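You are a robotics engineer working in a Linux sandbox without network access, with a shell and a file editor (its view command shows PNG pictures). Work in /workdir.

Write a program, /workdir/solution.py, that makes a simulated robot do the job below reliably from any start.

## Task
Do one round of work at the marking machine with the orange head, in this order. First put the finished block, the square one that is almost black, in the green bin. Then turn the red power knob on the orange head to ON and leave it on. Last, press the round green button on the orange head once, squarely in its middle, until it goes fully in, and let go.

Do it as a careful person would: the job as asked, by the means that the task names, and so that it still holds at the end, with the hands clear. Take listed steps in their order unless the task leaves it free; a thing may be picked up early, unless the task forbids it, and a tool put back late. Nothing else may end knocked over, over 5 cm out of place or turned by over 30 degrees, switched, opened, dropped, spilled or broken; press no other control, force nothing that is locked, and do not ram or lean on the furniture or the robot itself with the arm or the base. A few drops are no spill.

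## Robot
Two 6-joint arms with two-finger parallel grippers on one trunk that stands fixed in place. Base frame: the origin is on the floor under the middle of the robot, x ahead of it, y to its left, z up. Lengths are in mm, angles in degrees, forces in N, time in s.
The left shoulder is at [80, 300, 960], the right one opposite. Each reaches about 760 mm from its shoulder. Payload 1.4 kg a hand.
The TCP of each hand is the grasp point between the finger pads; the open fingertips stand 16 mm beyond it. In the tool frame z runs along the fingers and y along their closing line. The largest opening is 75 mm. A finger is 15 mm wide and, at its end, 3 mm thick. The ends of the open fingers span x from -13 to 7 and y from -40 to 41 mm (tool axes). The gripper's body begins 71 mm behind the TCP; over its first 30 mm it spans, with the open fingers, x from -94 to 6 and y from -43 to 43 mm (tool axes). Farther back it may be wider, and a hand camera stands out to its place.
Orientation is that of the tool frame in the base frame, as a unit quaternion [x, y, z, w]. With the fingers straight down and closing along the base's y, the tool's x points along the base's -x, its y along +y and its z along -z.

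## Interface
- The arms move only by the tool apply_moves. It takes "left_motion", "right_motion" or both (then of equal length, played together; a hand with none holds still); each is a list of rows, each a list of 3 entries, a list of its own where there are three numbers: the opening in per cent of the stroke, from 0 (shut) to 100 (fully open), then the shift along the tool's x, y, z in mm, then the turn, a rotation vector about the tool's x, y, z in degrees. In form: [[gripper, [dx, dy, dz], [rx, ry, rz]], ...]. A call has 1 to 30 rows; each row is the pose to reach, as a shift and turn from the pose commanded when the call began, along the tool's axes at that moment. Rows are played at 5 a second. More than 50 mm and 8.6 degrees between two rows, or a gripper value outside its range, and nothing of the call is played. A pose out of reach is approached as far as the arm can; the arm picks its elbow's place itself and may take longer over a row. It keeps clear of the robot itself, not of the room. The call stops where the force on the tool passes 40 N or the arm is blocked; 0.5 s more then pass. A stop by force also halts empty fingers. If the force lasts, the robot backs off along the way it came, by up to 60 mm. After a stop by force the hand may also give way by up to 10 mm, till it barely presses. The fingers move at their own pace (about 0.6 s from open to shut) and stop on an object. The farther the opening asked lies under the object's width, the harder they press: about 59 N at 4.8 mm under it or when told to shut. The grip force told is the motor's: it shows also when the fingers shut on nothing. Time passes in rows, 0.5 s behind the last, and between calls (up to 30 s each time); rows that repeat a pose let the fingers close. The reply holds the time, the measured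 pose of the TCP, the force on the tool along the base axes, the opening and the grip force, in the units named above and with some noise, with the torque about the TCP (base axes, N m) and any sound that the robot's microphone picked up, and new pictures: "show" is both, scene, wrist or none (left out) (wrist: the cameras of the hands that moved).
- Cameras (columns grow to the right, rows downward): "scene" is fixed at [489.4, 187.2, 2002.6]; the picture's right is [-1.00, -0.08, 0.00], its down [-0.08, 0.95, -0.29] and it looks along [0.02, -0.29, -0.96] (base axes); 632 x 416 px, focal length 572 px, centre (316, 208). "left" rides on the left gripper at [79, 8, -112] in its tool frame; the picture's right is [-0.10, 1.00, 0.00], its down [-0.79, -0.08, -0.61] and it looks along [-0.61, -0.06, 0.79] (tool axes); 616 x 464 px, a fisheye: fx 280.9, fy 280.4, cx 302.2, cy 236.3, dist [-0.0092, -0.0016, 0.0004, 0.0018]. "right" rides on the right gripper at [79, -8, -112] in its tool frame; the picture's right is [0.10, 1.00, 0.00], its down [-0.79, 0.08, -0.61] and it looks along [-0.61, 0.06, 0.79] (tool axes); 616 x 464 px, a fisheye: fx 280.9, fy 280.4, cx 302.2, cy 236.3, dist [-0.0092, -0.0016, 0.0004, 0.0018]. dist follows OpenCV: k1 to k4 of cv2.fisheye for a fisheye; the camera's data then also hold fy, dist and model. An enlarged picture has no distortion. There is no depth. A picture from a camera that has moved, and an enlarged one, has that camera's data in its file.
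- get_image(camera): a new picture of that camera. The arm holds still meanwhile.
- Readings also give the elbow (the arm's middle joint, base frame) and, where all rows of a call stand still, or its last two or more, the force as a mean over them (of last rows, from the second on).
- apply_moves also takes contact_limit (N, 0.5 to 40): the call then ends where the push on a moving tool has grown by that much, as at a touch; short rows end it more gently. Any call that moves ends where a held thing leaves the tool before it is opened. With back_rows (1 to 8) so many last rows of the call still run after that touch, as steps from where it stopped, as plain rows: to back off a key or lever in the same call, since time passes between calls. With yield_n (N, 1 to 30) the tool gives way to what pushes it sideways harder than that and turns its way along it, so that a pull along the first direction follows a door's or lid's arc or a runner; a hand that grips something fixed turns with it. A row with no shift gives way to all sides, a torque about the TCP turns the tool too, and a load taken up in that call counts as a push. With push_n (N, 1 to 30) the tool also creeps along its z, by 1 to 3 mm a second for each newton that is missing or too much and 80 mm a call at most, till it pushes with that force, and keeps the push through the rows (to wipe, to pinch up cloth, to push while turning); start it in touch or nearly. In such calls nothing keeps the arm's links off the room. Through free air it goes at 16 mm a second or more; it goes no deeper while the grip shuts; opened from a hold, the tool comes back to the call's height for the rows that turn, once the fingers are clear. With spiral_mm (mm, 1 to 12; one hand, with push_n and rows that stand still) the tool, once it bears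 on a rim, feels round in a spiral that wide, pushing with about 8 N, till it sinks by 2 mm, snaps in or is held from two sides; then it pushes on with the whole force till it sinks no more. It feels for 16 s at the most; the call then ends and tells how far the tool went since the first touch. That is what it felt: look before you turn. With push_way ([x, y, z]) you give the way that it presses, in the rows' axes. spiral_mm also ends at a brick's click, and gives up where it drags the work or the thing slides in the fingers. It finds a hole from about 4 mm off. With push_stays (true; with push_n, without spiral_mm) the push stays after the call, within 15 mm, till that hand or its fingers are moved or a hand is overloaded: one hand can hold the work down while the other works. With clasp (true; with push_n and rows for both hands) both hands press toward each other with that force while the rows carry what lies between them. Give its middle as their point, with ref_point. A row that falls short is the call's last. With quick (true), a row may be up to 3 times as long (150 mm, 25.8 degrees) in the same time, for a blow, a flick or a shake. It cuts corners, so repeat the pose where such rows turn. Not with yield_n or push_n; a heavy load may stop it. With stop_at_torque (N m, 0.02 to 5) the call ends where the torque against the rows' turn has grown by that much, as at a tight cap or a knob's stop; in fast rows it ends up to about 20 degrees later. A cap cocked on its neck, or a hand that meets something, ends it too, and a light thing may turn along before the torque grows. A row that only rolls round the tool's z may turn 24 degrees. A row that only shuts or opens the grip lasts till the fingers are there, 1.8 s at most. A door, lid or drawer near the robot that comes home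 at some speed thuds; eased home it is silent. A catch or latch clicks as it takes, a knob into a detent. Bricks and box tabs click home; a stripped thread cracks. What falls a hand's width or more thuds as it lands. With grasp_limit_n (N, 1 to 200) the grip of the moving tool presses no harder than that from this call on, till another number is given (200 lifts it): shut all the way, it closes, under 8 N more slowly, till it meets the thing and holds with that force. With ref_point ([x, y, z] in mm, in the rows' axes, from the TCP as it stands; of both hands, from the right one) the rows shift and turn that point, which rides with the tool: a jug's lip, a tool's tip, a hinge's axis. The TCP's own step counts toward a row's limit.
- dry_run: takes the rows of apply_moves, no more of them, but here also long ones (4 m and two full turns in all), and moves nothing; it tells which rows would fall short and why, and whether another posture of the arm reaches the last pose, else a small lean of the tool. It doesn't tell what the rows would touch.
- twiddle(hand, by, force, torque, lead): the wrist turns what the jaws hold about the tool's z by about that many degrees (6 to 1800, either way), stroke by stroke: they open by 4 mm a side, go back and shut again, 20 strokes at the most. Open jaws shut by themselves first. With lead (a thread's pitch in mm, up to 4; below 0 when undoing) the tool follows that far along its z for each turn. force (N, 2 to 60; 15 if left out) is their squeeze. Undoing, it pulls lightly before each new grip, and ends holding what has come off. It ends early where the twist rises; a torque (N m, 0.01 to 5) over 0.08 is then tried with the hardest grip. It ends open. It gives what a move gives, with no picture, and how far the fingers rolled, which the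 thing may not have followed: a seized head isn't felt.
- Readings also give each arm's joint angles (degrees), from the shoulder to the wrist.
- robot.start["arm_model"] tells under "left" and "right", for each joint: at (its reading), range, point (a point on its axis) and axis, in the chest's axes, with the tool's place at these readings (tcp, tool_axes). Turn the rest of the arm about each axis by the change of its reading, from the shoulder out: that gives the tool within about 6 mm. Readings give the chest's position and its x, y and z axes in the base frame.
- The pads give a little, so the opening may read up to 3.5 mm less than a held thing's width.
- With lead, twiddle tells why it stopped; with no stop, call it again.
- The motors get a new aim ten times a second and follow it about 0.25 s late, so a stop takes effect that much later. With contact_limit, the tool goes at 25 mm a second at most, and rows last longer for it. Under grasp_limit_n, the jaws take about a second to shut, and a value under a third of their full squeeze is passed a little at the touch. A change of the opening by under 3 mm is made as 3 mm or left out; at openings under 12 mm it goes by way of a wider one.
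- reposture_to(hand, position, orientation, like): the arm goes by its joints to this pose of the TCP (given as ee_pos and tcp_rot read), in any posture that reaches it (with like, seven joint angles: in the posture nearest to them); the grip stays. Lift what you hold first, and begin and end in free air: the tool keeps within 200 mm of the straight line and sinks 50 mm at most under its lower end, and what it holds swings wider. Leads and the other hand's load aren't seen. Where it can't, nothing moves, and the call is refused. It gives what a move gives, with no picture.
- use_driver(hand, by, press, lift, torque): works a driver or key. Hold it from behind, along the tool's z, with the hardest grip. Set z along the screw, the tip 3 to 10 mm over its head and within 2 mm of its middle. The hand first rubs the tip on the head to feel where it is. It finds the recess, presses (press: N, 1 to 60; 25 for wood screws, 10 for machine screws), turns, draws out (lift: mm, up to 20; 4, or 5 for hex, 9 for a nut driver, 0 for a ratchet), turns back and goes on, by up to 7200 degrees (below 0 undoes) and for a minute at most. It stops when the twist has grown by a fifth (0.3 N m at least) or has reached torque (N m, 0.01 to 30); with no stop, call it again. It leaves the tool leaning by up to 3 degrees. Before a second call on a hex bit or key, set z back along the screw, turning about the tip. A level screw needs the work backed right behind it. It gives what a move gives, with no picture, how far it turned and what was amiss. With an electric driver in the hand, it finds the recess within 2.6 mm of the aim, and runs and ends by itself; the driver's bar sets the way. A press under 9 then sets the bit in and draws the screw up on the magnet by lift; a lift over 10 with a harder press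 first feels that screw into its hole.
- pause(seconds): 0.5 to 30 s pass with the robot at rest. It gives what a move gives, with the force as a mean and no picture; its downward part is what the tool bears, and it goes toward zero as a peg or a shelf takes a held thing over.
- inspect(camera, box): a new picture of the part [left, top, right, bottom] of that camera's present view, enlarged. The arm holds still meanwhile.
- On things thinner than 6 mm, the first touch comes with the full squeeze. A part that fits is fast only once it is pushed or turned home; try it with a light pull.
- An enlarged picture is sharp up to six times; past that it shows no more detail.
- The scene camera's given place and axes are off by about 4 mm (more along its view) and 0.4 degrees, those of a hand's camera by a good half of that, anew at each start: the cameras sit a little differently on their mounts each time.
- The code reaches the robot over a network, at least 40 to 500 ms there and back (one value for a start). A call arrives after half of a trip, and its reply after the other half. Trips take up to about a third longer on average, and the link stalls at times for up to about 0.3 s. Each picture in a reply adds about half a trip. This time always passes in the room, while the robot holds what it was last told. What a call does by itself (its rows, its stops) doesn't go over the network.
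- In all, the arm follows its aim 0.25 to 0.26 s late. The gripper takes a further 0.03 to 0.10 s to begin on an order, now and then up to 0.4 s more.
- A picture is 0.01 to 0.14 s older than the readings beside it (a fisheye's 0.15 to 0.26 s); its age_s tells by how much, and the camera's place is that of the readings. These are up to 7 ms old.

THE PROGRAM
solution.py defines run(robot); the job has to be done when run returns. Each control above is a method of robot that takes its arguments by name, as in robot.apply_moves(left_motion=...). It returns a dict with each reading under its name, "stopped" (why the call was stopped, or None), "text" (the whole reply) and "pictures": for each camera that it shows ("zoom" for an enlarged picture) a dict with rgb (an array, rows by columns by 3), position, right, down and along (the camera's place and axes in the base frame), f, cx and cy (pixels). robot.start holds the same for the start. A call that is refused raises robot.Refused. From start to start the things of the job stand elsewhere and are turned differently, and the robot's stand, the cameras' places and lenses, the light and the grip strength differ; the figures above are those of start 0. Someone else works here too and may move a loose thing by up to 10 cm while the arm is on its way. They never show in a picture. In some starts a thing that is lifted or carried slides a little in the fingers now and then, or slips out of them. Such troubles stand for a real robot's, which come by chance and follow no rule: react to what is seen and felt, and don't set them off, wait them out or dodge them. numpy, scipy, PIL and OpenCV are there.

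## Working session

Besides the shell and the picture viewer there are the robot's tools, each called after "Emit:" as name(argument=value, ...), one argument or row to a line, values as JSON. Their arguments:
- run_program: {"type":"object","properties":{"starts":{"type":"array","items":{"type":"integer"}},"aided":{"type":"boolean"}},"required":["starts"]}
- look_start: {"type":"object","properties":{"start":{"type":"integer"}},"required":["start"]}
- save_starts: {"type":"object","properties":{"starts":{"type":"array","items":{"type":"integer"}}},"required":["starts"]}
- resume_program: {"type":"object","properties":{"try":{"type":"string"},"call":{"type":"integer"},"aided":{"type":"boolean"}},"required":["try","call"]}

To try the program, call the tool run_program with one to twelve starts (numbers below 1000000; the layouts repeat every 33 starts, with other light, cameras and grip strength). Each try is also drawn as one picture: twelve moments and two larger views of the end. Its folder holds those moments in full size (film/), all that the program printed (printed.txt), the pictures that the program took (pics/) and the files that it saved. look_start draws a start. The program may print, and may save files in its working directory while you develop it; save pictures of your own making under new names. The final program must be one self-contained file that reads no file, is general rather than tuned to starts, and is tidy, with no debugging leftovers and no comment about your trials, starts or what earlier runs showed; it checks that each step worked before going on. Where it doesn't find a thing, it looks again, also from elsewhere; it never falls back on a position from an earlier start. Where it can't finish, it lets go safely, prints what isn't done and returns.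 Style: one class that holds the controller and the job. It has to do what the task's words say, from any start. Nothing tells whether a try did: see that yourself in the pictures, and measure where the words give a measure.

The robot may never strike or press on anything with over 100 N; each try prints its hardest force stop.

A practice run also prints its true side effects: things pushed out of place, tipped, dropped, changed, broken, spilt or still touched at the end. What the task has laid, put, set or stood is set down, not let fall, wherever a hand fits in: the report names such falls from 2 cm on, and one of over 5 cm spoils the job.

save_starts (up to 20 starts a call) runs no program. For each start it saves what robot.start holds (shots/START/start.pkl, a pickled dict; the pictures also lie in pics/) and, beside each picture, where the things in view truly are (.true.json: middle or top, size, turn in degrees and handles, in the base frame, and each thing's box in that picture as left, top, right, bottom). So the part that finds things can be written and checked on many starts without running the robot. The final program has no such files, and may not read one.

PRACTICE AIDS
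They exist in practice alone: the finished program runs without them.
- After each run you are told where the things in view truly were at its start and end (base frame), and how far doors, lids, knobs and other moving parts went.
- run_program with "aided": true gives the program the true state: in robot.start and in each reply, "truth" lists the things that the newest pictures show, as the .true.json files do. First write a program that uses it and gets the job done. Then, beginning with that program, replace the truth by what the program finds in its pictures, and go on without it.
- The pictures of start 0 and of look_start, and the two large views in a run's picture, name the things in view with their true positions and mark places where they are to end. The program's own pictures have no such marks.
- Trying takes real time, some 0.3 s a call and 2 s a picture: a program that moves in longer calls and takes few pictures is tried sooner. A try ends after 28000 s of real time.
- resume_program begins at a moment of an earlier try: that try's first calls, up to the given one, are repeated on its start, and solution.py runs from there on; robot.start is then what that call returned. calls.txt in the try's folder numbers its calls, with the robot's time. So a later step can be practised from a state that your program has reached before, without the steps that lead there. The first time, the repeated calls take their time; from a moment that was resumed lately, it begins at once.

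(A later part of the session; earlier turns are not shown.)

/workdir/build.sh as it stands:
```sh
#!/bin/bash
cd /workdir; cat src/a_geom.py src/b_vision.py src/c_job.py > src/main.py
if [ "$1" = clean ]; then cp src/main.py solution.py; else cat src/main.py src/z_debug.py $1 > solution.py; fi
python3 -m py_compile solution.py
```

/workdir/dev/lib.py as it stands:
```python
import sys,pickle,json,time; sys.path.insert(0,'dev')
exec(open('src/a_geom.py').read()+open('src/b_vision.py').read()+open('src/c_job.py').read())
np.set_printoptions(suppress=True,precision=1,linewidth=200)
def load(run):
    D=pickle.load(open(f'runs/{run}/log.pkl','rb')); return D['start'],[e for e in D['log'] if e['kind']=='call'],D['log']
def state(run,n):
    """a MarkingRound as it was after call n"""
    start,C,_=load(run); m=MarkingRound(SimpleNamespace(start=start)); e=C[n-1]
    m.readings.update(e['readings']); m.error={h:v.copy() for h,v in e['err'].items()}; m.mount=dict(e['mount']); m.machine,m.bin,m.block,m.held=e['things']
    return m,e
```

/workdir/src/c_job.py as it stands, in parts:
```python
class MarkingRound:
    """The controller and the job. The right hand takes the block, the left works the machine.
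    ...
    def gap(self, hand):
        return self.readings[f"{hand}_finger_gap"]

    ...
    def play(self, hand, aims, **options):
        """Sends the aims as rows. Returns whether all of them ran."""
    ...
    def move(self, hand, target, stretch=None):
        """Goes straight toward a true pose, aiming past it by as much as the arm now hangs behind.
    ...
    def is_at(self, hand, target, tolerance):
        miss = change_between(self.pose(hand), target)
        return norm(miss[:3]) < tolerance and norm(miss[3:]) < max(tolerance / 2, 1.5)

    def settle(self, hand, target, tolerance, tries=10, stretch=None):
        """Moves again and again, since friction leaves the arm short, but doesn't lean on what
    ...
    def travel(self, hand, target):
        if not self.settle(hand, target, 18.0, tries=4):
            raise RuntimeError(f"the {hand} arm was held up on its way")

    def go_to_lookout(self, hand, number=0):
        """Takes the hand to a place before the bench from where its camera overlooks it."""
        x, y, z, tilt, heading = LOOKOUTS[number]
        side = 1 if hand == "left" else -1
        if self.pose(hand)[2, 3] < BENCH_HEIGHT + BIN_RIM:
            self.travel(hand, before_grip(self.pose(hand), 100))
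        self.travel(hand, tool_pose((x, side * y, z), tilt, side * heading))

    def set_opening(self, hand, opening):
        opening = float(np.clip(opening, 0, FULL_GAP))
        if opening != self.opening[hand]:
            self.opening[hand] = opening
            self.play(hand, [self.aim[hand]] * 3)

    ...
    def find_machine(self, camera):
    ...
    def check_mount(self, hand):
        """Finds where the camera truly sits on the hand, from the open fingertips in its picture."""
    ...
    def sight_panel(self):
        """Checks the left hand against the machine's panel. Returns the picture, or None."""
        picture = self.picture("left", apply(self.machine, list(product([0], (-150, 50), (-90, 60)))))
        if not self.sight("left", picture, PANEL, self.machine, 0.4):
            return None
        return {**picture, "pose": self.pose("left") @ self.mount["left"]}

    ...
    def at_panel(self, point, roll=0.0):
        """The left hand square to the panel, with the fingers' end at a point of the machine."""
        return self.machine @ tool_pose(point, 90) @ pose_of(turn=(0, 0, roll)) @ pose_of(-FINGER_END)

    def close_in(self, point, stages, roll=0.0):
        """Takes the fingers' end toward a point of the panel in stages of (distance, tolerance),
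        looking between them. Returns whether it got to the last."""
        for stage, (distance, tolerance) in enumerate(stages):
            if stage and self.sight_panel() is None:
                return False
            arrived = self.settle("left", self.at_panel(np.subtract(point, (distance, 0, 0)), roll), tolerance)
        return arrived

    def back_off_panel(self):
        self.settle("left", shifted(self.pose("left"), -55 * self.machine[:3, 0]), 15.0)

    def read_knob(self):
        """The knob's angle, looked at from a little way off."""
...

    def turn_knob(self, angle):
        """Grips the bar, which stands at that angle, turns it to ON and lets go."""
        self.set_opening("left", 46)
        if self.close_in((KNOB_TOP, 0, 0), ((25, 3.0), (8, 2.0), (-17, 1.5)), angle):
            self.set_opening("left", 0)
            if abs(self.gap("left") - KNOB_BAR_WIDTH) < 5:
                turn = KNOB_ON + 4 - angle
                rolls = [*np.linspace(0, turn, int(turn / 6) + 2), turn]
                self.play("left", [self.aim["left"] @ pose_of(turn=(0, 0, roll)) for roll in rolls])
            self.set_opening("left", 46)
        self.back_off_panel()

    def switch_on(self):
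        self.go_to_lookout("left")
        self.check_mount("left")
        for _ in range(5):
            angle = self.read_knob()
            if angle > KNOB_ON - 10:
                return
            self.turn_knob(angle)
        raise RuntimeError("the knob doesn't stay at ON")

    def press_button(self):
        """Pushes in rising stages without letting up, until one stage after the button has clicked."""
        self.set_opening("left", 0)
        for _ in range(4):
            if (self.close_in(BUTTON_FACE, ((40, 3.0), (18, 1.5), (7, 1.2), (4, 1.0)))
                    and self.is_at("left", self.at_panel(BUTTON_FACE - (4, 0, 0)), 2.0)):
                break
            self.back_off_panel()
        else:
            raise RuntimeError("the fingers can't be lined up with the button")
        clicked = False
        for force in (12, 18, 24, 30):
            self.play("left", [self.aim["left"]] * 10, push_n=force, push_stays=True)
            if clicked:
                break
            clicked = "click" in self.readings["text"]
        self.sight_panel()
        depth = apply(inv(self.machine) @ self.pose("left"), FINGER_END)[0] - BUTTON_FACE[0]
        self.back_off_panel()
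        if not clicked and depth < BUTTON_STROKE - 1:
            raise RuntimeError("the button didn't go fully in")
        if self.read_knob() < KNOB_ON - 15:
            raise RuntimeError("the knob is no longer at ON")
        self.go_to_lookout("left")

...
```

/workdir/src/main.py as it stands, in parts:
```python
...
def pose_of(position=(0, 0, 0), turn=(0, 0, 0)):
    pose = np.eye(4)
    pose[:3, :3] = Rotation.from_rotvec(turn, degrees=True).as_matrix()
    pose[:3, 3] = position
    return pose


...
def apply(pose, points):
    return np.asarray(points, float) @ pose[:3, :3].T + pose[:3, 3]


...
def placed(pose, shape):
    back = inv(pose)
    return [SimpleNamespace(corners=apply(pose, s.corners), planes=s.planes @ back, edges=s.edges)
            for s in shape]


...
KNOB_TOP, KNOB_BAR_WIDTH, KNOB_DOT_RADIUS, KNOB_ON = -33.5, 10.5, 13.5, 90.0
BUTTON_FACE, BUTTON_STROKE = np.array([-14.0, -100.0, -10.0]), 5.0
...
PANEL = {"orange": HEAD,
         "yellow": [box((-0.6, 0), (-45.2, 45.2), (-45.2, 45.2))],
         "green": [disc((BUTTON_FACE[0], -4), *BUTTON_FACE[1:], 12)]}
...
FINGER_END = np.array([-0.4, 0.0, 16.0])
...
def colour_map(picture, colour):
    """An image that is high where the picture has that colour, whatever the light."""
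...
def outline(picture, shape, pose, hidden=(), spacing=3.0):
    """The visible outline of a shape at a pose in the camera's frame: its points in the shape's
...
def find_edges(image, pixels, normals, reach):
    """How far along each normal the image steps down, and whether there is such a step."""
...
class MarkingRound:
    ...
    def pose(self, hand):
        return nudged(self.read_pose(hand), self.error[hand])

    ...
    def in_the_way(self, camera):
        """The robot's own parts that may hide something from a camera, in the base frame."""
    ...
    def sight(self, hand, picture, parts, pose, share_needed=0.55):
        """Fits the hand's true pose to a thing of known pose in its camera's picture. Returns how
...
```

```bash
cd /workdir && cat > dev/rep.py <<'E'
exec(open('dev/lib.py').read())
import glob,re,os
from collections import defaultdict
runs=sorted(r for a in sys.argv[1:] for r in glob.glob('runs/'+a+'*') if os.path.exists(r+'/log.pkl'))
for r in runs:
    run=r[5:]; start,C,L=load(run); T=open(r+'/trace.txt').read()
    best=defaultdict(dict)
    for f in L:
        if f['kind']=='fit':
            w=f['who'].split('<'); k=w[1] if w[0] in('sight','fit_standing') else w[0]
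            if k=='fit': k='blockfit'
            best[k][f['n']]=max(best[k].get(f['n'],0),f['share'])
    short={'find_machine':'M','find_bin':'B','check_mount':'mnt','sight_bin':'sB','sight_block':'sK','sight_held_block':'held','sight_panel':'sP','blockfit':'K'}
    s=' '.join('%s:%s'%(short.get(k,k),','.join('%d'%(100*x) for x in (sorted(v.values())[:3] if k not in('blockfit',) else list(v.values())[:4]))) for k,v in best.items())
    push=[i for i,e in enumerate(C) if 'push_n' in e['args']]
    extra=''
    if push:
        m,e=state(run,push[0]); p=apply(inv(m.machine)@m.pose('left'),FINGER_END)-BUTTON_FACE
        extra+=' pre%s'%p
        m,e=state(run,push[-1]+2); rd=C[push[-1]]['readings']; m.readings.update(rd)
        P=inv(m.machine)@m.pose('left'); p=apply(P,FINGER_END)-BUTTON_FACE
        extra+=' in%s tilt%.1f stages%d'%(p,np.degrees(np.arccos(P[0,2])),len(push))
        extra+=' pressmoves%d'%len(re.findall(r'close_in<press_button',T))
    F=max(norm(e['readings'][h+'_force']) for e in C for h in('left','right'))
    print(run,'t%.0f'%C[-1]['readings']['t'],'appr',T.count('travel<reach_for_block'),'low',re.findall(r'PART.*lowest (\S+)',T),'knob',re.findall(r'knob_angle (\S+)',T),'F%.0f'%F,'inbin',''.join(x[0] for x in re.findall(r'sees_block_in_bin (\S+)',T)),extra); print('     ',s)
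E
python3 dev/rep.py 009 010 011 | sed 's/  */ /g; s/\[ /[/g'
```

```text
009_start1 t167 appr 1 low ['-0'] knob ['-0.14', '85.97', '85.59'] F25 inbin T pre[-4.8 0.4 -0.2] in[4.8 1.5 -0.6] tilt3.9 stages2 pressmoves30
 M:81 mnt:75,76 B:70,73 K:80,89 sB:80,83,84 sK:85,89,93 held:95,98 sP:45,46,49
009_start2 t192 appr 3 low ['11'] knob ['1.44', '86.69', '87.42'] F28 inbin FFT pre[-4.2 0.2 0.7] in[6.6 1.2 -4. ] tilt4.4 stages2 pressmoves14
 M:78 mnt:79,86 B:69,70,71 K:79,82,79,81 sB:56,62,70 sK:43,46,61 held:90,96 sP:57,58,60
009_start3 t124 appr 1 low ['3'] knob ['1.45', '86.33', '85.67'] F29 inbin T pre[-4.5 -0.2 0.6] in[5.9 0.6 -4.3] tilt3.3 stages2 pressmoves21
 M:74 mnt:67,90 B:88,89 K:64,21,7,65 sB:87,90,95 sK:80,85,85 held:99,100 sP:54,58,58
009_start4 t153 appr 1 low ['4'] knob ['1.99', '86.50', '86.54'] F28 inbin T pre[-3.9 -0.1 -0.9] in[5.5 0.9 -7.8] tilt4.5 stages2 pressmoves16
 M:92 mnt:88,94 B:93,95 K:86,85 sB:86,89,89 sK:75,77,81 held:99,100 sP:47,52,58
010_start10 t72 appr 1 low [] knob [] F18 inbin 
 M:90 mnt:82 B:83,84,89 K:91,96 sB:53,54,64 sK:91,92,95 held:89,91,91
010_start12 t59 appr 1 low [] knob [] F16 inbin 
 M:72 mnt:86 B:83,84,86 K:88,93 sB:52,53,76 sK:85,89,92 held:92,95,96
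010_start16 t155 appr 2 low ['1'] knob ['3.87', '86.03', '86.02'] F28 inbin FT pre[-4.1 -0.6 0.2] in[5.9 -0.2 -2.5] tilt4.5 stages2 pressmoves12
 M:88 mnt:78,95 B:77,77,79 K:98,95,94,87 sB:70,74,75 sK:22,74,84 held:93,96 sP:54,57,59
010_start18 t177 appr 2 low ['142', '0'] knob ['0.49', '87.40', '88.08'] F30 inbin FT pre[-5.9 -0.3 -0. ] in[5.3 -0.2 -1.3] tilt4.1 stages2 pressmoves5
 M:83 mnt:91,92 B:85,89,90 K:93,98,84,95 sB:73,73,83 sK:62,73,80 held:93,97 sP:63,64,69
010_start5 t143 appr 2 low ['-3'] knob ['-0.46', '85.52', '86.05'] F26 inbin FT pre[-4.4 0. 0.6] in[4.4 -0.3 0.3] tilt3.6 stages2 pressmoves7
 M:91 mnt:73,85 B:85,89,91 K:97,96,95,96 sB:80,80,86 sK:92,92,94 held:90,94 sP:41,56,59
010_start6 t131 appr 1 low ['1'] knob ['0.42', '86.42', '86.02'] F22 inbin T pre[-4.9 0.4 -0.2] in[5.2 0.6 4.5] tilt4.0 stages2 pressmoves11
 M:78 mnt:80,91 B:84,86,87 K:94,98 sB:54,62,75 sK:95,96,97 held:94,94,96 sP:54,63,67
010_start7 t64 appr 1 low [] knob [] F17 inbin 
 M:82 mnt:90 B:80,81,82 K:76,85 sB:50,54,68 sK:62,79,86 held:92,93,94
010_start9 t216 appr 5 low ['-1'] knob ['1.50', '85.90', '85.91'] F25 inbin FFFFT pre[-3.9 -0. 0.6] in[5.1 0.6 2.2] tilt3.9 stages2 pressmoves14
 M:72 mnt:74,81 B:66,67,67 K:74,95,80,47 sB:57,60,61 sK:0,46,46 held:93,96 sP:54,58,60
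011_start10 t141 appr 1 low ['2'] knob ['0.02', '86.90', '87.08'] F30 inbin T pre[-3.4 -0. -0.7] in[6.6 -0.7 -2.5] tilt4.1 stages2 pressmoves10
 M:90 mnt:80,88 B:82,87,88 K:92,97 sB:59,68,77 sK:91,92,96 held:94,94 sP:58,59,64
011_start11 t136 appr 2 low ['1'] knob ['2.82', '86.07', '86.42'] F28 inbin FT pre[-3.7 0.5 -0.6] in[6.1 1. -3.2] tilt4.8 stages2 pressmoves9
 M:83 mnt:88,89 B:71,73,75 K:81,98,95,98 sB:67,76,78 sK:0,90,94 held:100,100 sP:62,65,65
011_start12 t118 appr 2 low ['4'] knob ['1.05', '85.87', '85.47'] F28 inbin FT pre[-4.1 -0.6 0. ] in[4.4 0.1 -1.3] tilt3.6 stages2 pressmoves7
 M:72 mnt:66,86 B:89,92,92 K:87,94,82,96 sB:53,63,89 sK:1,81,93 held:91,98 sP:59,62,63
011_start7 t129 appr 1 low ['-2'] knob ['1.10', '85.54', '86.07'] F30 inbin T pre[-3.8 -0.1 -0.7] in[4.2 0.3 -1.1] tilt3.4 stages2 pressmoves14
 M:82 mnt:62,86,88 B:79,83,85 K:73,85 sB:37,48,78 sK:60,85,86 held:88,97,98 sP:48,60,61
011_start8 t131 appr 1 low ['-4'] knob ['1.46', '86.57', '86.54'] F26 inbin T pre[-4.3 -0.2 -0.8] in[5.1 1.3 5.4] tilt3.3 stages2 pressmoves15
 M:80 mnt:87,88 B:67,68 K:80,76,47,34 sB:85,85,92 sK:86,89,90 held:92,95 sP:51,62,66
011_start9 t122 appr 1 low ['1'] knob ['1.08', '85.54', '85.93'] F31 inbin T pre[-3.7 -0. -1.6] in[4.7 1.2 5.5] tilt4.0 stages2 pressmoves17
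 M:72 mnt:76,87 B:63,66,72 K:79,95 sB:79,84,86 sK:73,83,89 held:85,96 sP:56,60,63
```

```bash
cd /workdir && cat > dev/t_press.py <<'E'
exec(open('dev/lib.py').read())
for run in sys.argv[1:]:
    start,C,L=load(run); push=[i for i,e in enumerate(C) if 'push_n' in e['args']]
    m,e=state(run,push[0]); print(run)
    def show(tag,rd):
        m.readings.update(rd); P=inv(m.machine)@m.pose('left')
        print('  ',tag,apply(P,FINGER_END)-BUTTON_FACE,'dir',np.degrees(P[1:3,2]),'F',np.array(rd['left_force']).round(),'t',rd['t'],np.array(rd['left_joint angles']))
    for i in range(push[0]-3,push[-1]+1): show(C[i]['control'][:5]+str(C[i]['args'].get('push_n','')),C[i]['readings'])
    m2,_=state(run,push[-1]+3); m.error=m2.error; show('seen',C[push[-1]]['readings'])
    print([l for i in push for l in C[i]['reply']['text'].split('\n') if not l.startswith(('t:','left_','right_','chest'))])
E
python3 dev/t_press.py 009_start4 011_start8 011_start9 009_start3 010_start5 | sed 's/  */ /g; s/\[ /[/g' | cut -c1-330
```

```text
009_start4
 apply [-3.9 0. 1.6] dir [-0.2 0.2] F [-1. 1. -1.] t 133.3 [31.1 32.4 0. 84.8 -28.3 120.7 -0.8]
 apply [-3.9 -0.1 1.1] dir [-0.2 0.2] F [-0. -0. 1.] t 134.6 [31.1 32.4 0. 84.8 -28.4 120.8 -0.8]
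 apply [-3.9 -0.1 -0.9] dir [0.1 -0. ] F [-1. 1. 1.] t 136.0 [31.2 32.6 0. 84.8 -28.4 121.1 -0.7]
 apply12 [4.9 0.4 -7.3] dir [1.4 -2.4] F [-21. 7. -0.] t 138.9 [31.1 35.1 0. 79.6 -22.7 122.2 -0.8]
 apply18 [5.5 0.9 -7.8] dir [2.7 -3.6] F [-27. 8. -0.] t 141.8 [31.4 35.8 0. 77.4 -19.9 123.8 -1.1]
 seen [3.3 -1.2 -6.3] dir [2.8 -3.3] F [-27. 8. -0.] t 141.8 [31.4 35.8 0. 77.4 -19.9 123.8 -1.1]
["left joints allow a turn about the tool's z of: [110.0, -110.0]", 'heard: click', "left joints allow a turn about the tool's z of: [110.0, -110.0]"]
011_start8
 apply [-3.6 0.3 -2.8] dir [0.1 -0.3] F [5. -3. 0.] t 113.8 [30. 33.3 0. 83.4 -25.5 118.6 0.5]
 apply [-4.6 0.2 -0.9] dir [0.1 -0.3] F [3. -3. -1.] t 114.9 [30. 33. 0. 83.4 -25.2 118.6 0.5]
 apply [-4.3 -0.2 -0.8] dir [-0.3 -0.2] F [4. -3. -1.] t 116.0 [29.9 33. 0. 83.6 -25.4 118.2 0.4]
 apply12 [4.1 0.9 5.7] dir [0.6 -1.3] F [-20. 6. -1.] t 118.6 [29.6 34.6 0. 78.3 -20.4 118.7 0.4]
 apply18 [5.1 1.3 5.4] dir [2.1 -2.5] F [-25. 6. 0.] t 121.3 [30. 35.5 0. 75.6 -17.2 120.6 0.1]
 seen [2.9 0.6 6. ] dir [2.5 -2.7] F [-25. 6. 0.] t 121.3 [30. 35.5 0. 75.6 -17.2 120.6 0.1]
["left joints allow a turn about the tool's z of: [110.0, -110.0]", 'heard: click', 'stops so far: 1', "left joints allow a turn about the tool's z of: [110.0, -110.0]", 'stops so far: 1']
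011_start9
 apply [-3.7 -0.1 -1.6] dir [0. -0.] F [3. -3. 0.] t 105.7 [31.2 33. 0. 83.6 -26.2 122. 1. ]
 apply [-3.6 0.2 -1.4] dir [0. -0.] F [5. -2. -0.] t 106.7 [31.2 33. 0. 83.6 -26.2 122. 1. ]
 apply [-3.7 -0. -1.6] dir [0. -0.] F [2. -1. -1.] t 107.7 [31.2 33. 0. 83.6 -26.2 122. 1. ]
 apply12 [3.7 0.4 6.1] dir [0.8 -1.6] F [-17. 5. -0.] t 110.3 [30.9 34.4 0. 77.9 -20. 122.4 0.9]
 apply18 [4.7 1.2 5.5] dir [2.3 -3.2] F [-29. 8. 1.] t 112.9 [31.3 35.5 0. 74.4 -15.5 124.3 0.4]
 seen [2.8 0.1 6.4] dir [2.2 -3.4] F [-29. 8. 1.] t 112.9 [31.3 35.5 0. 74.4 -15.5 124.3 0.4]
["left joints allow a turn about the tool's z of: [110.0, -110.0]", 'heard: click', "left joints allow a turn about the tool's z of: [110.0, -110.0]"]
009_start3
 inspe [-5.3 0.1 0.1] dir [0.2 -0.3] F [0. -1. 1.] t 107.8 [26.4 24.1 0. 97. -35.6 115.3 -3. ]
 apply [-5. 0.5 0.1] dir [0.1 -0.3] F [-0. 0. 1.] t 109.1 [26.3 24.1 0. 97.1 -35.9 115.1 -3. ]
 apply [-4.5 -0.2 0.6] dir [-0.3 0.1] F [-1. 0. 1.] t 110.1 [26.2 24.1 0. 97.1 -36. 114.6 -3. ]
 apply12 [5. 0.3 -3.8] dir [0.5 -1.8] F [-19. 5. -0.] t 112.7 [25.9 26. 0. 93.3 -32.2 115.1 -3. ]
 apply18 [5.9 0.6 -4.3] dir [1.4 -2.9] F [-28. 7. 0.] t 115.3 [26.2 26.4 0. 91.7 -29.8 116.3 -3. ]
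 seen [3.6 0.3 -1.9] dir [1.5 -3.5] F [-28. 7. 0.] t 115.3 [26.2 26.4 0. 91.7 -29.8 116.3 -3. ]
["left joints allow a turn about the tool's z of: [110.0, -120.0]", 'heard: click', "left joints allow a turn about the tool's z of: [110.0, -120.0]"]
010_start5
 apply [-5.3 0. -0.3] dir [0.1 0.1] F [-4. 3. -1.] t 125.4 [29.8 35.2 0. 81. -23.9 118.5 -1.7]
 inspe [-5.3 0. -0.3] dir [0.1 0.1] F [-4. 3. -1.] t 125.4 [29.8 35.2 0. 81. -23.9 118.5 -1.7]
 apply [-4.4 0. 0.6] dir [0.1 0.1] F [-5. 3. -1.] t 127.2 [29.8 35.4 0. 80.5 -23.6 118.5 -1.7]
 apply12 [3.5 -0.4 0.5] dir [1. -1.4] F [-19. 6. -1.] t 129.9 [29.6 37.6 0. 75.4 -18.8 119.3 -1.8]
 apply18 [4.4 -0.3 0.3] dir [2.5 -2.7] F [-25. 6. 1.] t 132.7 [30. 38.5 0. 72.6 -15.6 121.1 -2.1]
 seen [2.7 -0.8 0.8] dir [2.7 -3. ] F [-25. 6. 1.] t 132.7 [30. 38.5 0. 72.6 -15.6 121.1 -2.1]
["left joints allow a turn about the tool's z of: [110.0, -120.0]", 'heard: click', "left joints allow a turn about the tool's z of: [110.0, -120.0]"]
```

```bash
cd /workdir && for r in 010_start5 009_start1 011_start7; do grep -E "fit #.*sight_panel" runs/$r/trace.txt | sed 's/sight<sight_panel<//; s/  */ /g' | cut -c1-100; echo; done
```

```text
 fit #70 read_knob orange 0.85 [-21.8 5.3 14.4 -2.8 -1.9 1.1]
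 fit #74 close_in orange 0.78 [-1.4 -3.8 -1.8 0.3 -0.4 -0.1]
 fit #77 close_in orange 0.78 [ 1.5 1.1 -0. 0.1 -0. -0.4]
 fit #85 read_knob orange 0.83 [-0.9 -1.4 1.3 -0.1 0.5 0.7]
 fit #89 close_in orange 0.62 [-1.1 3. -2. -0.2 -0. -0.5]
 fit #92 close_in orange 0.60 [-1. -3.4 -0.5 -0.1 -0.2 0.1]
 fit #95 close_in orange 0.42 [ 1.1 -0. -0.2 -0. -0.2 0.2]
 fit #99 press_button orange 0.57 [-1.7 -0.6 0.6 0.2 0.3 0.2]
 fit #103 read_knob orange 0.79 [ 2.7 1.5 2. -0.1 0. -0.1]

 fit #56 read_knob orange 0.85 [-7.7 -6.6 7.4 2.8 0.1 0.4]
 fit #60 close_in orange 0.80 [-1.5 -2.3 -1.3 -0. -0.3 -0.1]
 fit #63 close_in orange 0.77 [ 0.9 1. -0.1 -0.1 -0.2 -0.3]
 fit #71 read_knob orange 0.82 [-0.2 -1.7 1. 0.2 0.5 0.6]
 fit #75 close_in orange 0.70 [ 0.3 2.7 -1.6 -0. -0.2 -0.3]
 fit #82 close_in orange 0.49 [-0.2 -1.7 -0.5 0.2 0.5 -0.2]
 fit #89 close_in orange 0.45 [-0.2 -0.9 -0.9 0.3 0.2 0. ]
 fit #99 close_in orange 0.68 [-1.1 1. 2.8 -0.5 0. -0.2]
 fit #102 close_in orange 0.46 [ 1. -0.3 -1.7 0.3 -0.6 0.4]
 fit #107 close_in orange 0.61 [ 0.2 -1.3 -0.3 -0.3 -0.5 0.1]
 fit #112 press_button orange 0.57 [-1.7 -0.5 1.3 0.2 0.5 0.1]
 fit #116 read_knob orange 0.81 [ 1.1 0.3 0.6 -0.1 0. 0.2]

 fit #56 read_knob orange 0.87 [-5.9 -2.8 -0.7 -2. -0.2 0.5]
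 fit #60 close_in orange 0.74 [-0.7 0. -1.2 0. -0.3 -0.7]
 fit #60 close_in orange 0.74 [-0.7 -0. -1.2 0. -0.3 -0.7]
 fit #63 close_in orange 0.76 [-0.4 -1.5 -0.4 -0. -0.4 0.2]
 fit #71 read_knob orange 0.81 [ 0.7 -1. 1.4 -0. 0.8 0.4]
 fit #75 close_in orange 0.64 [ 0.6 4.3 -1.2 -0. 0.2 -0.5]
 fit #75 close_in orange 0.63 [ 0.6 4.2 -1.2 -0.1 0.2 -0.5]
 fit #79 close_in orange 0.48 [-0.8 -3.3 -1.4 -0. -0.8 0.2]
 fit #79 close_in orange 0.48 [-0.6 -3.2 -1.2 0. -0.6 0.1]
 fit #85 close_in orange 0.61 [ 1.1 0.8 0.2 -0. 0.1 0.3]
 fit #85 close_in orange 0.62 [ 1.1 0.8 0.2 -0. 0.1 0.3]
 fit #92 press_button orange 0.60 [-2. -1.6 0.5 0.1 -0.4 0.3]
 fit #92 press_button orange 0.58 [-2. -1.5 0.6 0.1 -0.3 0.2]
 fit #96 read_knob orange 0.81 [ 1.1 0.7 1.8 -0. 0.8 -0.3]
```

```bash
cd /workdir && python3 dev/show.py 010_start5 tmp/a.png 3 0.72 85 89 92 95 99 77
```

```text
(no output)
```

View /workdir/tmp/a.png

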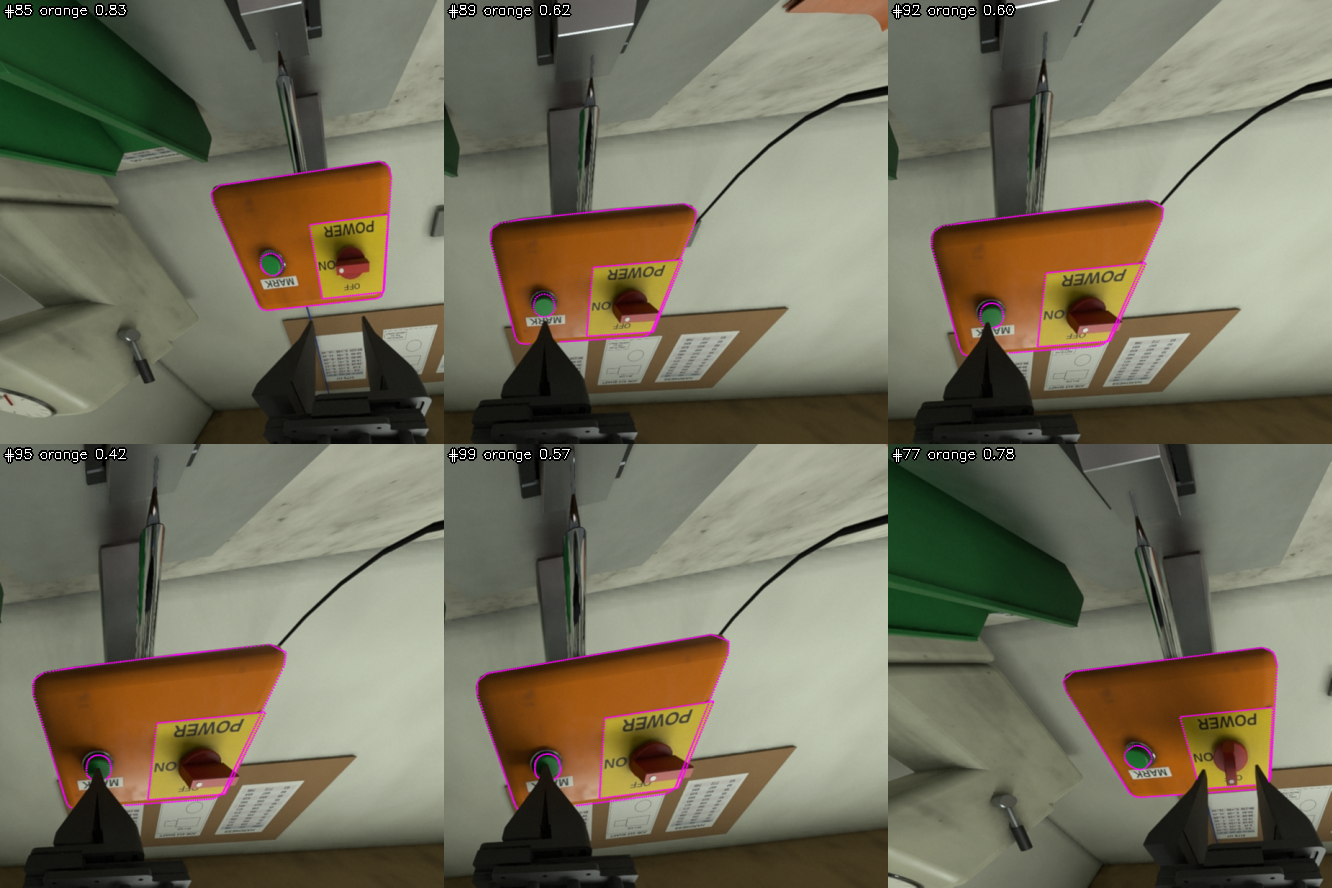

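```bash
cd /workdir && cat > dev/t_pan.py <<'E'
exec(open('dev/lib.py').read())
ims=[]
for run,n in (('010_start5',95),('009_start1',89),('011_start7',79),('009_start1',102)):
    m,e=state(run,n); pic=dict(e['reply']['pictures']['zoom']); pic['pose']=m.pose('left')@m.mount['left']
    e0=m.error['left'].copy(); sh=m.sight('left',pic,PANEL,m.machine,0.0); pic['pose']=m.pose('left')@m.mount['left']
    print(run,n,sh,m.error['left']-e0,apply(inv(m.machine)@m.pose('left'),FINGER_END)-BUTTON_FACE)
    V=inv(pic['pose']); im=cv2.resize(pic['rgb'][:,:,::-1],None,fx=2,fy=2,interpolation=cv2.INTER_CUBIC); allp=[]
    for c,shape in PANEL.items():
        _,px,nr=outline(pic,shape,V@m.machine,placed(V,m.in_the_way('left'))); off,found=find_edges(colour_map(pic,c),px,nr,3); allp.append(px)
        print('   ',c,len(px),np.mean(found&(abs(off)<1.2)).round(2),np.median(off[found]).round(2))
        for (u,v),o,f in zip(px,off,found): cv2.circle(im,(int((u*2+.5)*8),int((v*2+.5)*8)),10,(0,255,0) if f and abs(o)<1.2 else ((255,0,0) if o>0 else (0,0,255)) if f else (255,255,255),-1,cv2.LINE_AA,3)
    a=np.vstack(allp).min(0)*2-20; ims.append(cv2.copyMakeBorder(im,0,400,0,400,0)[int(a[1]):int(a[1])+500,max(int(a[0]),0):max(int(a[0]),0)+760])
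cv2.imwrite('tmp/a.png',np.vstack([np.hstack(ims[:2]),np.hstack(ims[2:])]))
E
python3 dev/t_pan.py
```

```text
010_start5 95 0.44731610337972166 [ 1.  -0.2 -0.2 -0.  -0.2  0.4] [-5.4 -0.1 -0.3]
    orange 301 0.53 -0.13
    yellow 164 0.49 -0.06
    green 38 0.37 -0.64
009_start1 89 0.4503968253968254 [-0.2 -0.9 -0.9  0.3  0.2 -0. ] [-6.7 -0.9 -3.8]
    orange 300 0.35 0.0
    yellow 166 0.61 -0.11
    green 37 0.38 -0.42
011_start7 79 0.4829059829059829 [-0.8 -3.3 -1.4 -0.  -0.8  0.1] [-18.2  -3.8  -2. ]
    orange 282 0.48 -0.14
    yellow 155 0.57 -0.11
    green 31 0.35 -0.77
009_start1 102 0.4713114754098361 [ 0.9 -0.6 -1.8  0.1 -1.   0.8] [-16.3  -0.4  -1.8]
    orange 293 0.53 -0.09
    yellow 159 0.5 -0.02
    green 36 0.31 -0.67
```

View /workdir/tmp/a.png

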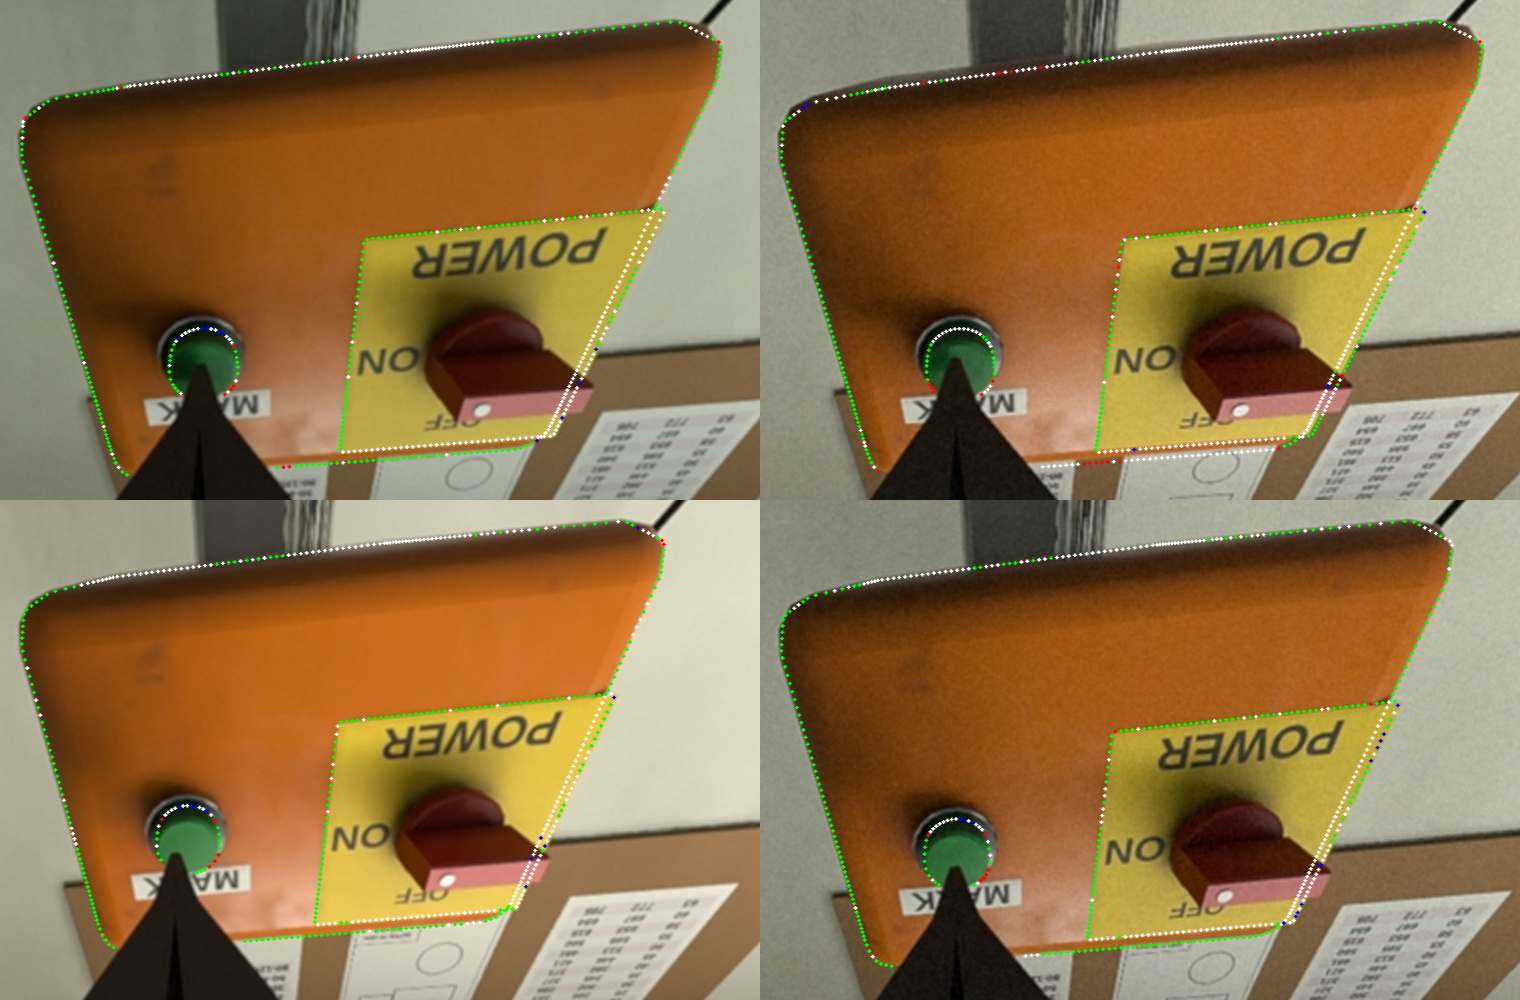

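```bash
cd /workdir && sed -i 's/PANEL, self.machine, 0.4)/PANEL, self.machine, 0.3)/' src/c_job.py && cat > dev/e_press.py <<'E'

def run(robot):
    m = MarkingRound(robot)
    try:
        m.machine = m.find_machine("scene"); m.go_to_lookout("left"); m.check_mount("left"); m.read_knob(); m.set_opening("left", 0)
        def rel():
            P = inv(m.machine) @ m.pose("left"); return apply(P, FINGER_END) - BUTTON_FACE
        def f(v): return '(%.1f %.1f %.1f)' % tuple(v)
        for ds, looks in (((60, 45, 32, 22, 15, 9, 4), (60, 32, 15)), ((60, 45, 32, 22, 15, 9, 4), (60, 32, 15)), ((70, 52, 40, 32, 24, 18, 12, 8, 4), (70, 40, 18))):
            m.travel("left", m.at_panel(BUTTON_FACE - (ds[0] + 20, 0, 0)))
            out = []
            for d in ds:
                m.move("left", m.at_panel(BUTTON_FACE - (d, 0, 0)))
                s = f(rel())
                if d in looks:
                    m.sight_panel(); s += '>' + f(rel())
                out.append(s)
            print(' '.join(out[2:])); out = []
            for force in (12, 18):
                m.play("left", [m.aim["left"]] * 10, push_n=force, push_stays=True); out.append(f(rel()) + ('click' if 'click' in m.readings['text'] else ''))
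            m.sight_panel(); out.append('seen' + f(rel())); print('    PUSH', ' '.join(out))
            m.back_off_panel()
    finally:
        _pickle.dump(dict(start=robot.start, log=_LOG), open('log.pkl', 'wb')); open('trace.txt', 'w').write('\n'.join(_OUT) + '\n')
E
./build.sh dev/e_press.py
```

```text
(no output)
```

Emit:
run_program(
  starts=[4,8,3],
  aided=true,
)

```text
start 4: the program ran to its end; ended at 88 s after 57 calls; force stops 0; side effects: none; picture: runs/012_start4/film.png
truly, at the start (base frame, mm): hardened sample middle [527.0, -54.0, 862.0], turned 11.0 degrees; pass bin top [780.0, -170.0, 852.0], turned 90.0 degrees; dot-peen marker power switch middle [656.0, 150.0, 1090.0], turned to 0.0 degrees (shut 0.0, open 90.0); dot-peen marker mark button middle [662.0, 50.0, 1080.0], slid to -0.0 (shut 0.0, open 5.0); annealed sample middle [740.0, -310.0, 862.0], turned 90.0 degrees; dot-peen marker stylus carriage middle [710.0, 100.0, 969.0], slid to 0.0 (shut -16.0, open 16.0); aluminium block middle [730.0, 100.0, 892.0], turned 90.0 degrees; pass bin middle [780.0, -170.0, 895.0], turned 90.0 degrees; anvil wipe middle [780.0, 400.0, 853.0], its own corners [[839.0, 318.0, 851.0], [841.0, 324.0, 853.0], [838.0, 325.0, 854.0], [833.0, 322.0, 856.0]], 27% lying open
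truly, at the end (base frame, mm): hardened sample middle [527.0, -54.0, 862.0], turned 11.0 degrees; pass bin top [780.0, -170.0, 852.0], turned 90.0 degrees; dot-peen marker power switch middle [656.0, 150.0, 1090.0], turned to 0.0 degrees (shut 0.0, open 90.0); dot-peen marker mark button middle [662.0, 50.0, 1080.0], slid to -0.0 (shut 0.0, open 5.0); dot-peen marker stylus carriage middle [710.0, 100.0, 969.0], slid to 0.0 (shut -16.0, open 16.0); dot-peen marker pin middle [710.0, 100.0, 922.0], slid to 0.0 (shut 0.0, open 7.0); aluminium block middle [730.0, 100.0, 892.0], turned 90.0 degrees; annealed sample middle [740.0, -310.0, 862.0], turned 90.0 degrees; pass bin middle [780.0, -170.0, 895.0], turned 90.0 degrees
truly, parts that move: dot-peen marker power switch turns from 0 (shut) to 90 (open) degrees: 0 at the start, 0 to 0 on the way, 0 at the end; dot-peen marker mark button slides from 0 (shut) to 5 (open) mm: -0 at the start, -0 to 5 on the way, -0 at the end; dot-peen marker stylus carriage slides from -16 (shut) to 16 (open) mm: 0 at the start, 0 to 0 on the way, 0 at the end; dot-peen marker pin slides from 0 (shut) to 7 (open) mm: 0 at the start, 0 to 0 on the way, 0 at the end
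(-31.7 -0.4 0.8)>(-31.8 -0.6 -0.3) (-22.4 0.4 -0.6) (-15.3 0.2 0.7)>(-14.7 -0.8 0.2) (-8.5 -0.0 -0.1) (-4.2 -1.3 -2.6)
    PUSH (3.5 -0.8 -2.5)click (4.4 -0.2 -2.9) seen(3.3 -0.8 -1.4)
(-31.8 -0.1 1.9)>(-31.7 -0.5 0.7) (-21.9 -0.3 -0.6) (-14.6 0.1 -0.2)>(-13.5 0.1 0.0) (-9.6 -0.0 0.4) (-4.3 0.3 -1.0)
    PUSH (3.8 -0.1 -0.8)click (4.5 0.2 -1.1) seen(3.1 -1.6 -0.6)
(-40.7 1.0 0.4)>(-40.2 0.4 0.6) (-31.6 -2.0 -0.2) (-24.3 0.8 0.2) (-18.0 0.2 0.4)>(-17.6 -1.0 -1.3) (-12.2 0.8 1.5) (-7.8 -0.1 -0.1) (-3.5 -0.3 -0.6)
    PUSH (3.5 0.2 -1.4)click (4.3 0.7 -1.8) seen(3.0 -0.6 -0.5)

start 8: the program ran to its end; ended at 72 s after 57 calls; force stops 0; side effects: none; picture: runs/012_start8/film.png
truly, at the start (base frame, mm): hardened sample middle [526.0, -67.0, 862.0], turned -35.0 degrees; pass bin top [780.0, -170.0, 852.0], turned 90.0 degrees; dot-peen marker power switch middle [656.0, 150.0, 1090.0], turned to 0.0 degrees (shut 0.0, open 90.0); dot-peen marker mark button middle [662.0, 50.0, 1080.0], slid to -0.0 (shut 0.0, open 5.0); annealed sample middle [740.0, -310.0, 862.0], turned 90.0 degrees; dot-peen marker stylus carriage middle [710.0, 100.0, 969.0], slid to 0.0 (shut -16.0, open 16.0); aluminium block middle [730.0, 100.0, 892.0], turned 90.0 degrees; pass bin middle [780.0, -170.0, 895.0], turned 90.0 degrees; anvil wipe middle [780.0, 400.0, 853.0], its own corners [[839.0, 318.0, 851.0], [841.0, 324.0, 853.0], [838.0, 325.0, 854.0], [833.0, 322.0, 856.0]], 27% lying open
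truly, at the end (base frame, mm): hardened sample middle [526.0, -67.0, 862.0], turned -35.0 degrees; pass bin top [780.0, -170.0, 852.0], turned 90.0 degrees; dot-peen marker power switch middle [656.0, 150.0, 1090.0], turned to 0.0 degrees (shut 0.0, open 90.0); dot-peen marker mark button middle [662.0, 50.0, 1080.0], slid to -0.0 (shut 0.0, open 5.0); dot-peen marker stylus carriage middle [710.0, 100.0, 969.0], slid to 0.0 (shut -16.0, open 16.0); dot-peen marker pin middle [710.0, 100.0, 922.0], slid to 0.0 (shut 0.0, open 7.0); aluminium block middle [730.0, 100.0, 892.0], turned 90.0 degrees; annealed sample middle [740.0, -310.0, 862.0], turned 90.0 degrees; pass bin middle [780.0, -170.0, 895.0], turned 90.0 degrees
truly, parts that move: dot-peen marker power switch turns from 0 (shut) to 90 (open) degrees: 0 at the start, 0 to 0 on the way, 0 at the end; dot-peen marker mark button slides from 0 (shut) to 5 (open) mm: -0 at the start, -0 to 5 on the way, -0 at the end; dot-peen marker stylus carriage slides from -16 (shut) to 16 (open) mm: 0 at the start, 0 to 0 on the way, 0 at the end; dot-peen marker pin slides from 0 (shut) to 7 (open) mm: 0 at the start, 0 to 0 on the way, 0 at the end
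(-32.0 -0.0 -1.3)>(-31.7 -0.2 -1.5) (-22.6 -0.0 1.2) (-14.8 -0.3 -1.6)>(-14.0 -1.1 -1.9) (-8.5 -0.8 0.0) (-4.4 -0.2 0.7)
    PUSH (4.1 -0.3 1.0)click (5.5 -0.1 0.7) seen(3.4 -1.0 1.6)
(-31.9 0.8 0.1)>(-31.5 -0.4 -0.4) (-21.4 1.5 -1.9) (-14.5 -0.5 1.1)>(-14.1 -0.9 0.2) (-9.1 1.3 -0.7) (-4.4 -0.7 1.7)
    PUSH (3.7 -0.7 0.6)click (4.7 -0.6 0.3) seen(2.9 -1.3 1.5)
(-37.4 1.0 3.8)>(-36.7 0.6 3.4) (-31.7 -1.7 -2.5) (-24.3 -0.6 2.8) (-17.6 -0.1 -0.7)>(-17.7 -1.0 -2.2) (-11.2 0.8 0.2) (-9.1 -0.2 0.9) (-4.0 -0.5 -0.8)
    PUSH (3.6 -1.0 -1.3)click (4.5 -0.4 -1.8) seen(2.7 -1.2 -0.7)

start 3: the program ran to its end; ended at 69 s after 57 calls; force stops 0; side effects: none; picture: runs/012_start3/film.png
truly, at the start (base frame, mm): hardened sample middle [520.0, -4.0, 862.0], turned -153.0 degrees; pass bin top [780.0, -120.0, 852.0], turned 90.0 degrees; dot-peen marker power switch middle [656.0, 200.0, 1090.0], turned to 0.0 degrees (shut 0.0, open 90.0); dot-peen marker mark button middle [662.0, 100.0, 1080.0], slid to -0.0 (shut 0.0, open 5.0); annealed sample middle [740.0, -260.0, 862.0], turned 90.0 degrees; dot-peen marker stylus carriage middle [710.0, 150.0, 969.0], slid to 0.0 (shut -16.0, open 16.0); aluminium block middle [730.0, 150.0, 892.0], turned 90.0 degrees; anvil wipe middle [780.0, 450.0, 853.0], its own corners [[839.0, 368.0, 851.0], [841.0, 374.0, 853.0], [838.0, 375.0, 854.0], [833.0, 372.0, 856.0]], 27% lying open; pass bin middle [780.0, -120.0, 895.0], turned 90.0 degrees; hardness tester anvil middle [730.0, -550.0, 987.0], slid to 0.0 (shut 0.0, open 28.0)
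truly, at the end (base frame, mm): hardened sample middle [520.0, -4.0, 862.0], turned -153.0 degrees; pass bin top [780.0, -120.0, 852.0], turned 90.0 degrees; dot-peen marker power switch middle [656.0, 200.0, 1090.0], turned to 0.0 degrees (shut 0.0, open 90.0); dot-peen marker mark button middle [662.0, 100.0, 1080.0], slid to -0.0 (shut 0.0, open 5.0); dot-peen marker stylus carriage middle [710.0, 150.0, 969.0], slid to 0.0 (shut -16.0, open 16.0); dot-peen marker pin middle [710.0, 150.0, 922.0], slid to 0.0 (shut 0.0, open 7.0); aluminium block middle [730.0, 150.0, 892.0], turned 90.0 degrees; pass bin middle [780.0, -120.0, 895.0], turned 90.0 degrees; annealed sample middle [740.0, -260.0, 862.0], turned 90.0 degrees; hardness tester anvil middle [730.0, -550.0, 987.0], slid to 0.0 (shut 0.0, open 28.0)
truly, parts that move: dot-peen marker power switch turns from 0 (shut) to 90 (open) degrees: 0 at the start, 0 to 0 on the way, 0 at the end; dot-peen marker mark button slides from 0 (shut) to 5 (open) mm: -0 at the start, -0 to 5 on the way, -0 at the end; dot-peen marker stylus carriage slides from -16 (shut) to 16 (open) mm: 0 at the start, 0 to 0 on the way, 0 at the end; hardness tester anvil slides from 0 (shut) to 28 (open) mm: 0 at the start, 0 to 0 on the way, 0 at the end; dot-peen marker pin slides from 0 (shut) to 7 (open) mm: 0 at the start, 0 to 0 on the way, 0 at the end
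(-32.2 -0.6 1.8)>(-31.7 -1.3 0.5) (-21.5 0.8 -0.8) (-14.6 -1.6 -0.4)>(-14.4 -2.3 -1.2) (-9.1 0.8 1.3) (-4.1 -1.0 -1.3)
    PUSH (4.1 -1.2 -1.5)click (5.3 -0.8 -2.2) seen(3.1 -1.2 -0.2)
(-32.3 -0.7 0.7)>(-32.0 -1.4 -0.6) (-22.0 0.7 -0.6) (-14.5 -0.3 0.4)>(-14.4 -0.6 0.3) (-9.5 -0.5 0.1) (-4.2 0.9 0.2)
    PUSH (3.8 0.7 -1.1)click (4.9 1.1 -1.9) seen(3.4 0.8 0.2)
(-40.5 0.2 -1.0)>(-40.4 0.0 -2.6) (-32.2 -0.5 1.5) (-23.8 -0.9 -1.6) (-18.2 -0.4 -0.3)>(-17.9 -1.1 -0.5) (-12.0 0.2 -1.1) (-7.9 0.9 0.1) (-3.6 -1.0 1.2)
    PUSH (3.6 -0.4 0.7)click (4.9 -0.1 -0.3) seen(3.3 -0.8 1.4)
```

```bash
cd /workdir && for s in 4 8 3; do grep -B0 -E "^#.* l to" runs/012_start$s/trace.txt | sed 's/  */ /g; s/\[ /[/g' | awk '{print}' | grep -E "to \[6(4[6-9]|5)" | cut -c1-120; done; python3 - <<'E'
s=open('/workdir/src/c_job.py').read()
def rep(a,b):
    global s
    assert s.count(a)==1,a
    s=s.replace(a,b)
rep(s[s.index('    def close_in(self'):s.index('    def back_off_panel')],'')
rep(s[s.index('    def turn_knob(self'):s.index('    def switch_on')],'''    def reach_for_knob(self, angle):
        """Brings the fingers round the bar, which stands at that angle, looking on the way."""
        for distance, tolerance in ((25, 4.0), (8, 2.5)):
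            self.settle("left", self.at_panel((KNOB_TOP - distance, 0, 0), angle), tolerance)
            if self.sight_panel() is None:
                return False
        return self.settle("left", self.at_panel((KNOB_TOP + 17, 0, 0), angle), 2.0)

    def turn_knob(self, angle):
        """Grips the bar, turns it from that angle to ON and lets go."""
        self.set_opening("left", 46)
        if self.reach_for_knob(angle):
            self.set_opening("left", 0)
            if abs(self.gap("left") - KNOB_BAR_WIDTH) < 5:
                turn = KNOB_ON + 4 - angle
                rolls = [*np.linspace(0, turn, int(turn / 6) + 2), turn]
                self.play("left", [self.aim["left"] @ pose_of(turn=(0, 0, roll)) for roll in rolls])
            self.set_opening("left", 46)
        self.back_off_panel()

''')
rep(s[s.index('    def press_button(self'):s.index('        clicked = False')],'''    def line_up_with_button(self, tolerance):
        """Brings the fingers' end up to the button's middle, looking on the way. Every step goes
        forward, so that the joints' friction won't turn the push aside. Returns whether it got there."""
        self.travel("left", self.at_panel(BUTTON_FACE - (80, 0, 0)))
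        for distance in (60, 45, 32, 22, 15, 9, 4):
            if distance in (45, 22, 9) and self.sight_panel() is None:
                return False
            target = self.at_panel(BUTTON_FACE - (distance, 0, 0))
            self.move("left", target)
        return self.is_at("left", target, tolerance)

    def press_button(self):
        """Pushes in rising stages without letting up, until one stage after the button has clicked."""
        self.set_opening("left", 0)
        if not any(self.line_up_with_button(tolerance) for tolerance in (2.5, 3.0, 3.5, 4.0, 4.5)):
            raise RuntimeError("the fingers can't be lined up with the button")
''')
rep('depth < BUTTON_STROKE - 1:','depth < BUTTON_STROKE - 2:')
open('/workdir/src/c_job.py','w').write(s)
E
sed -i "s/close_in<press_button/line_up_with_button/" dev/rep.py; ./build.sh
```

```text
(no output)
```

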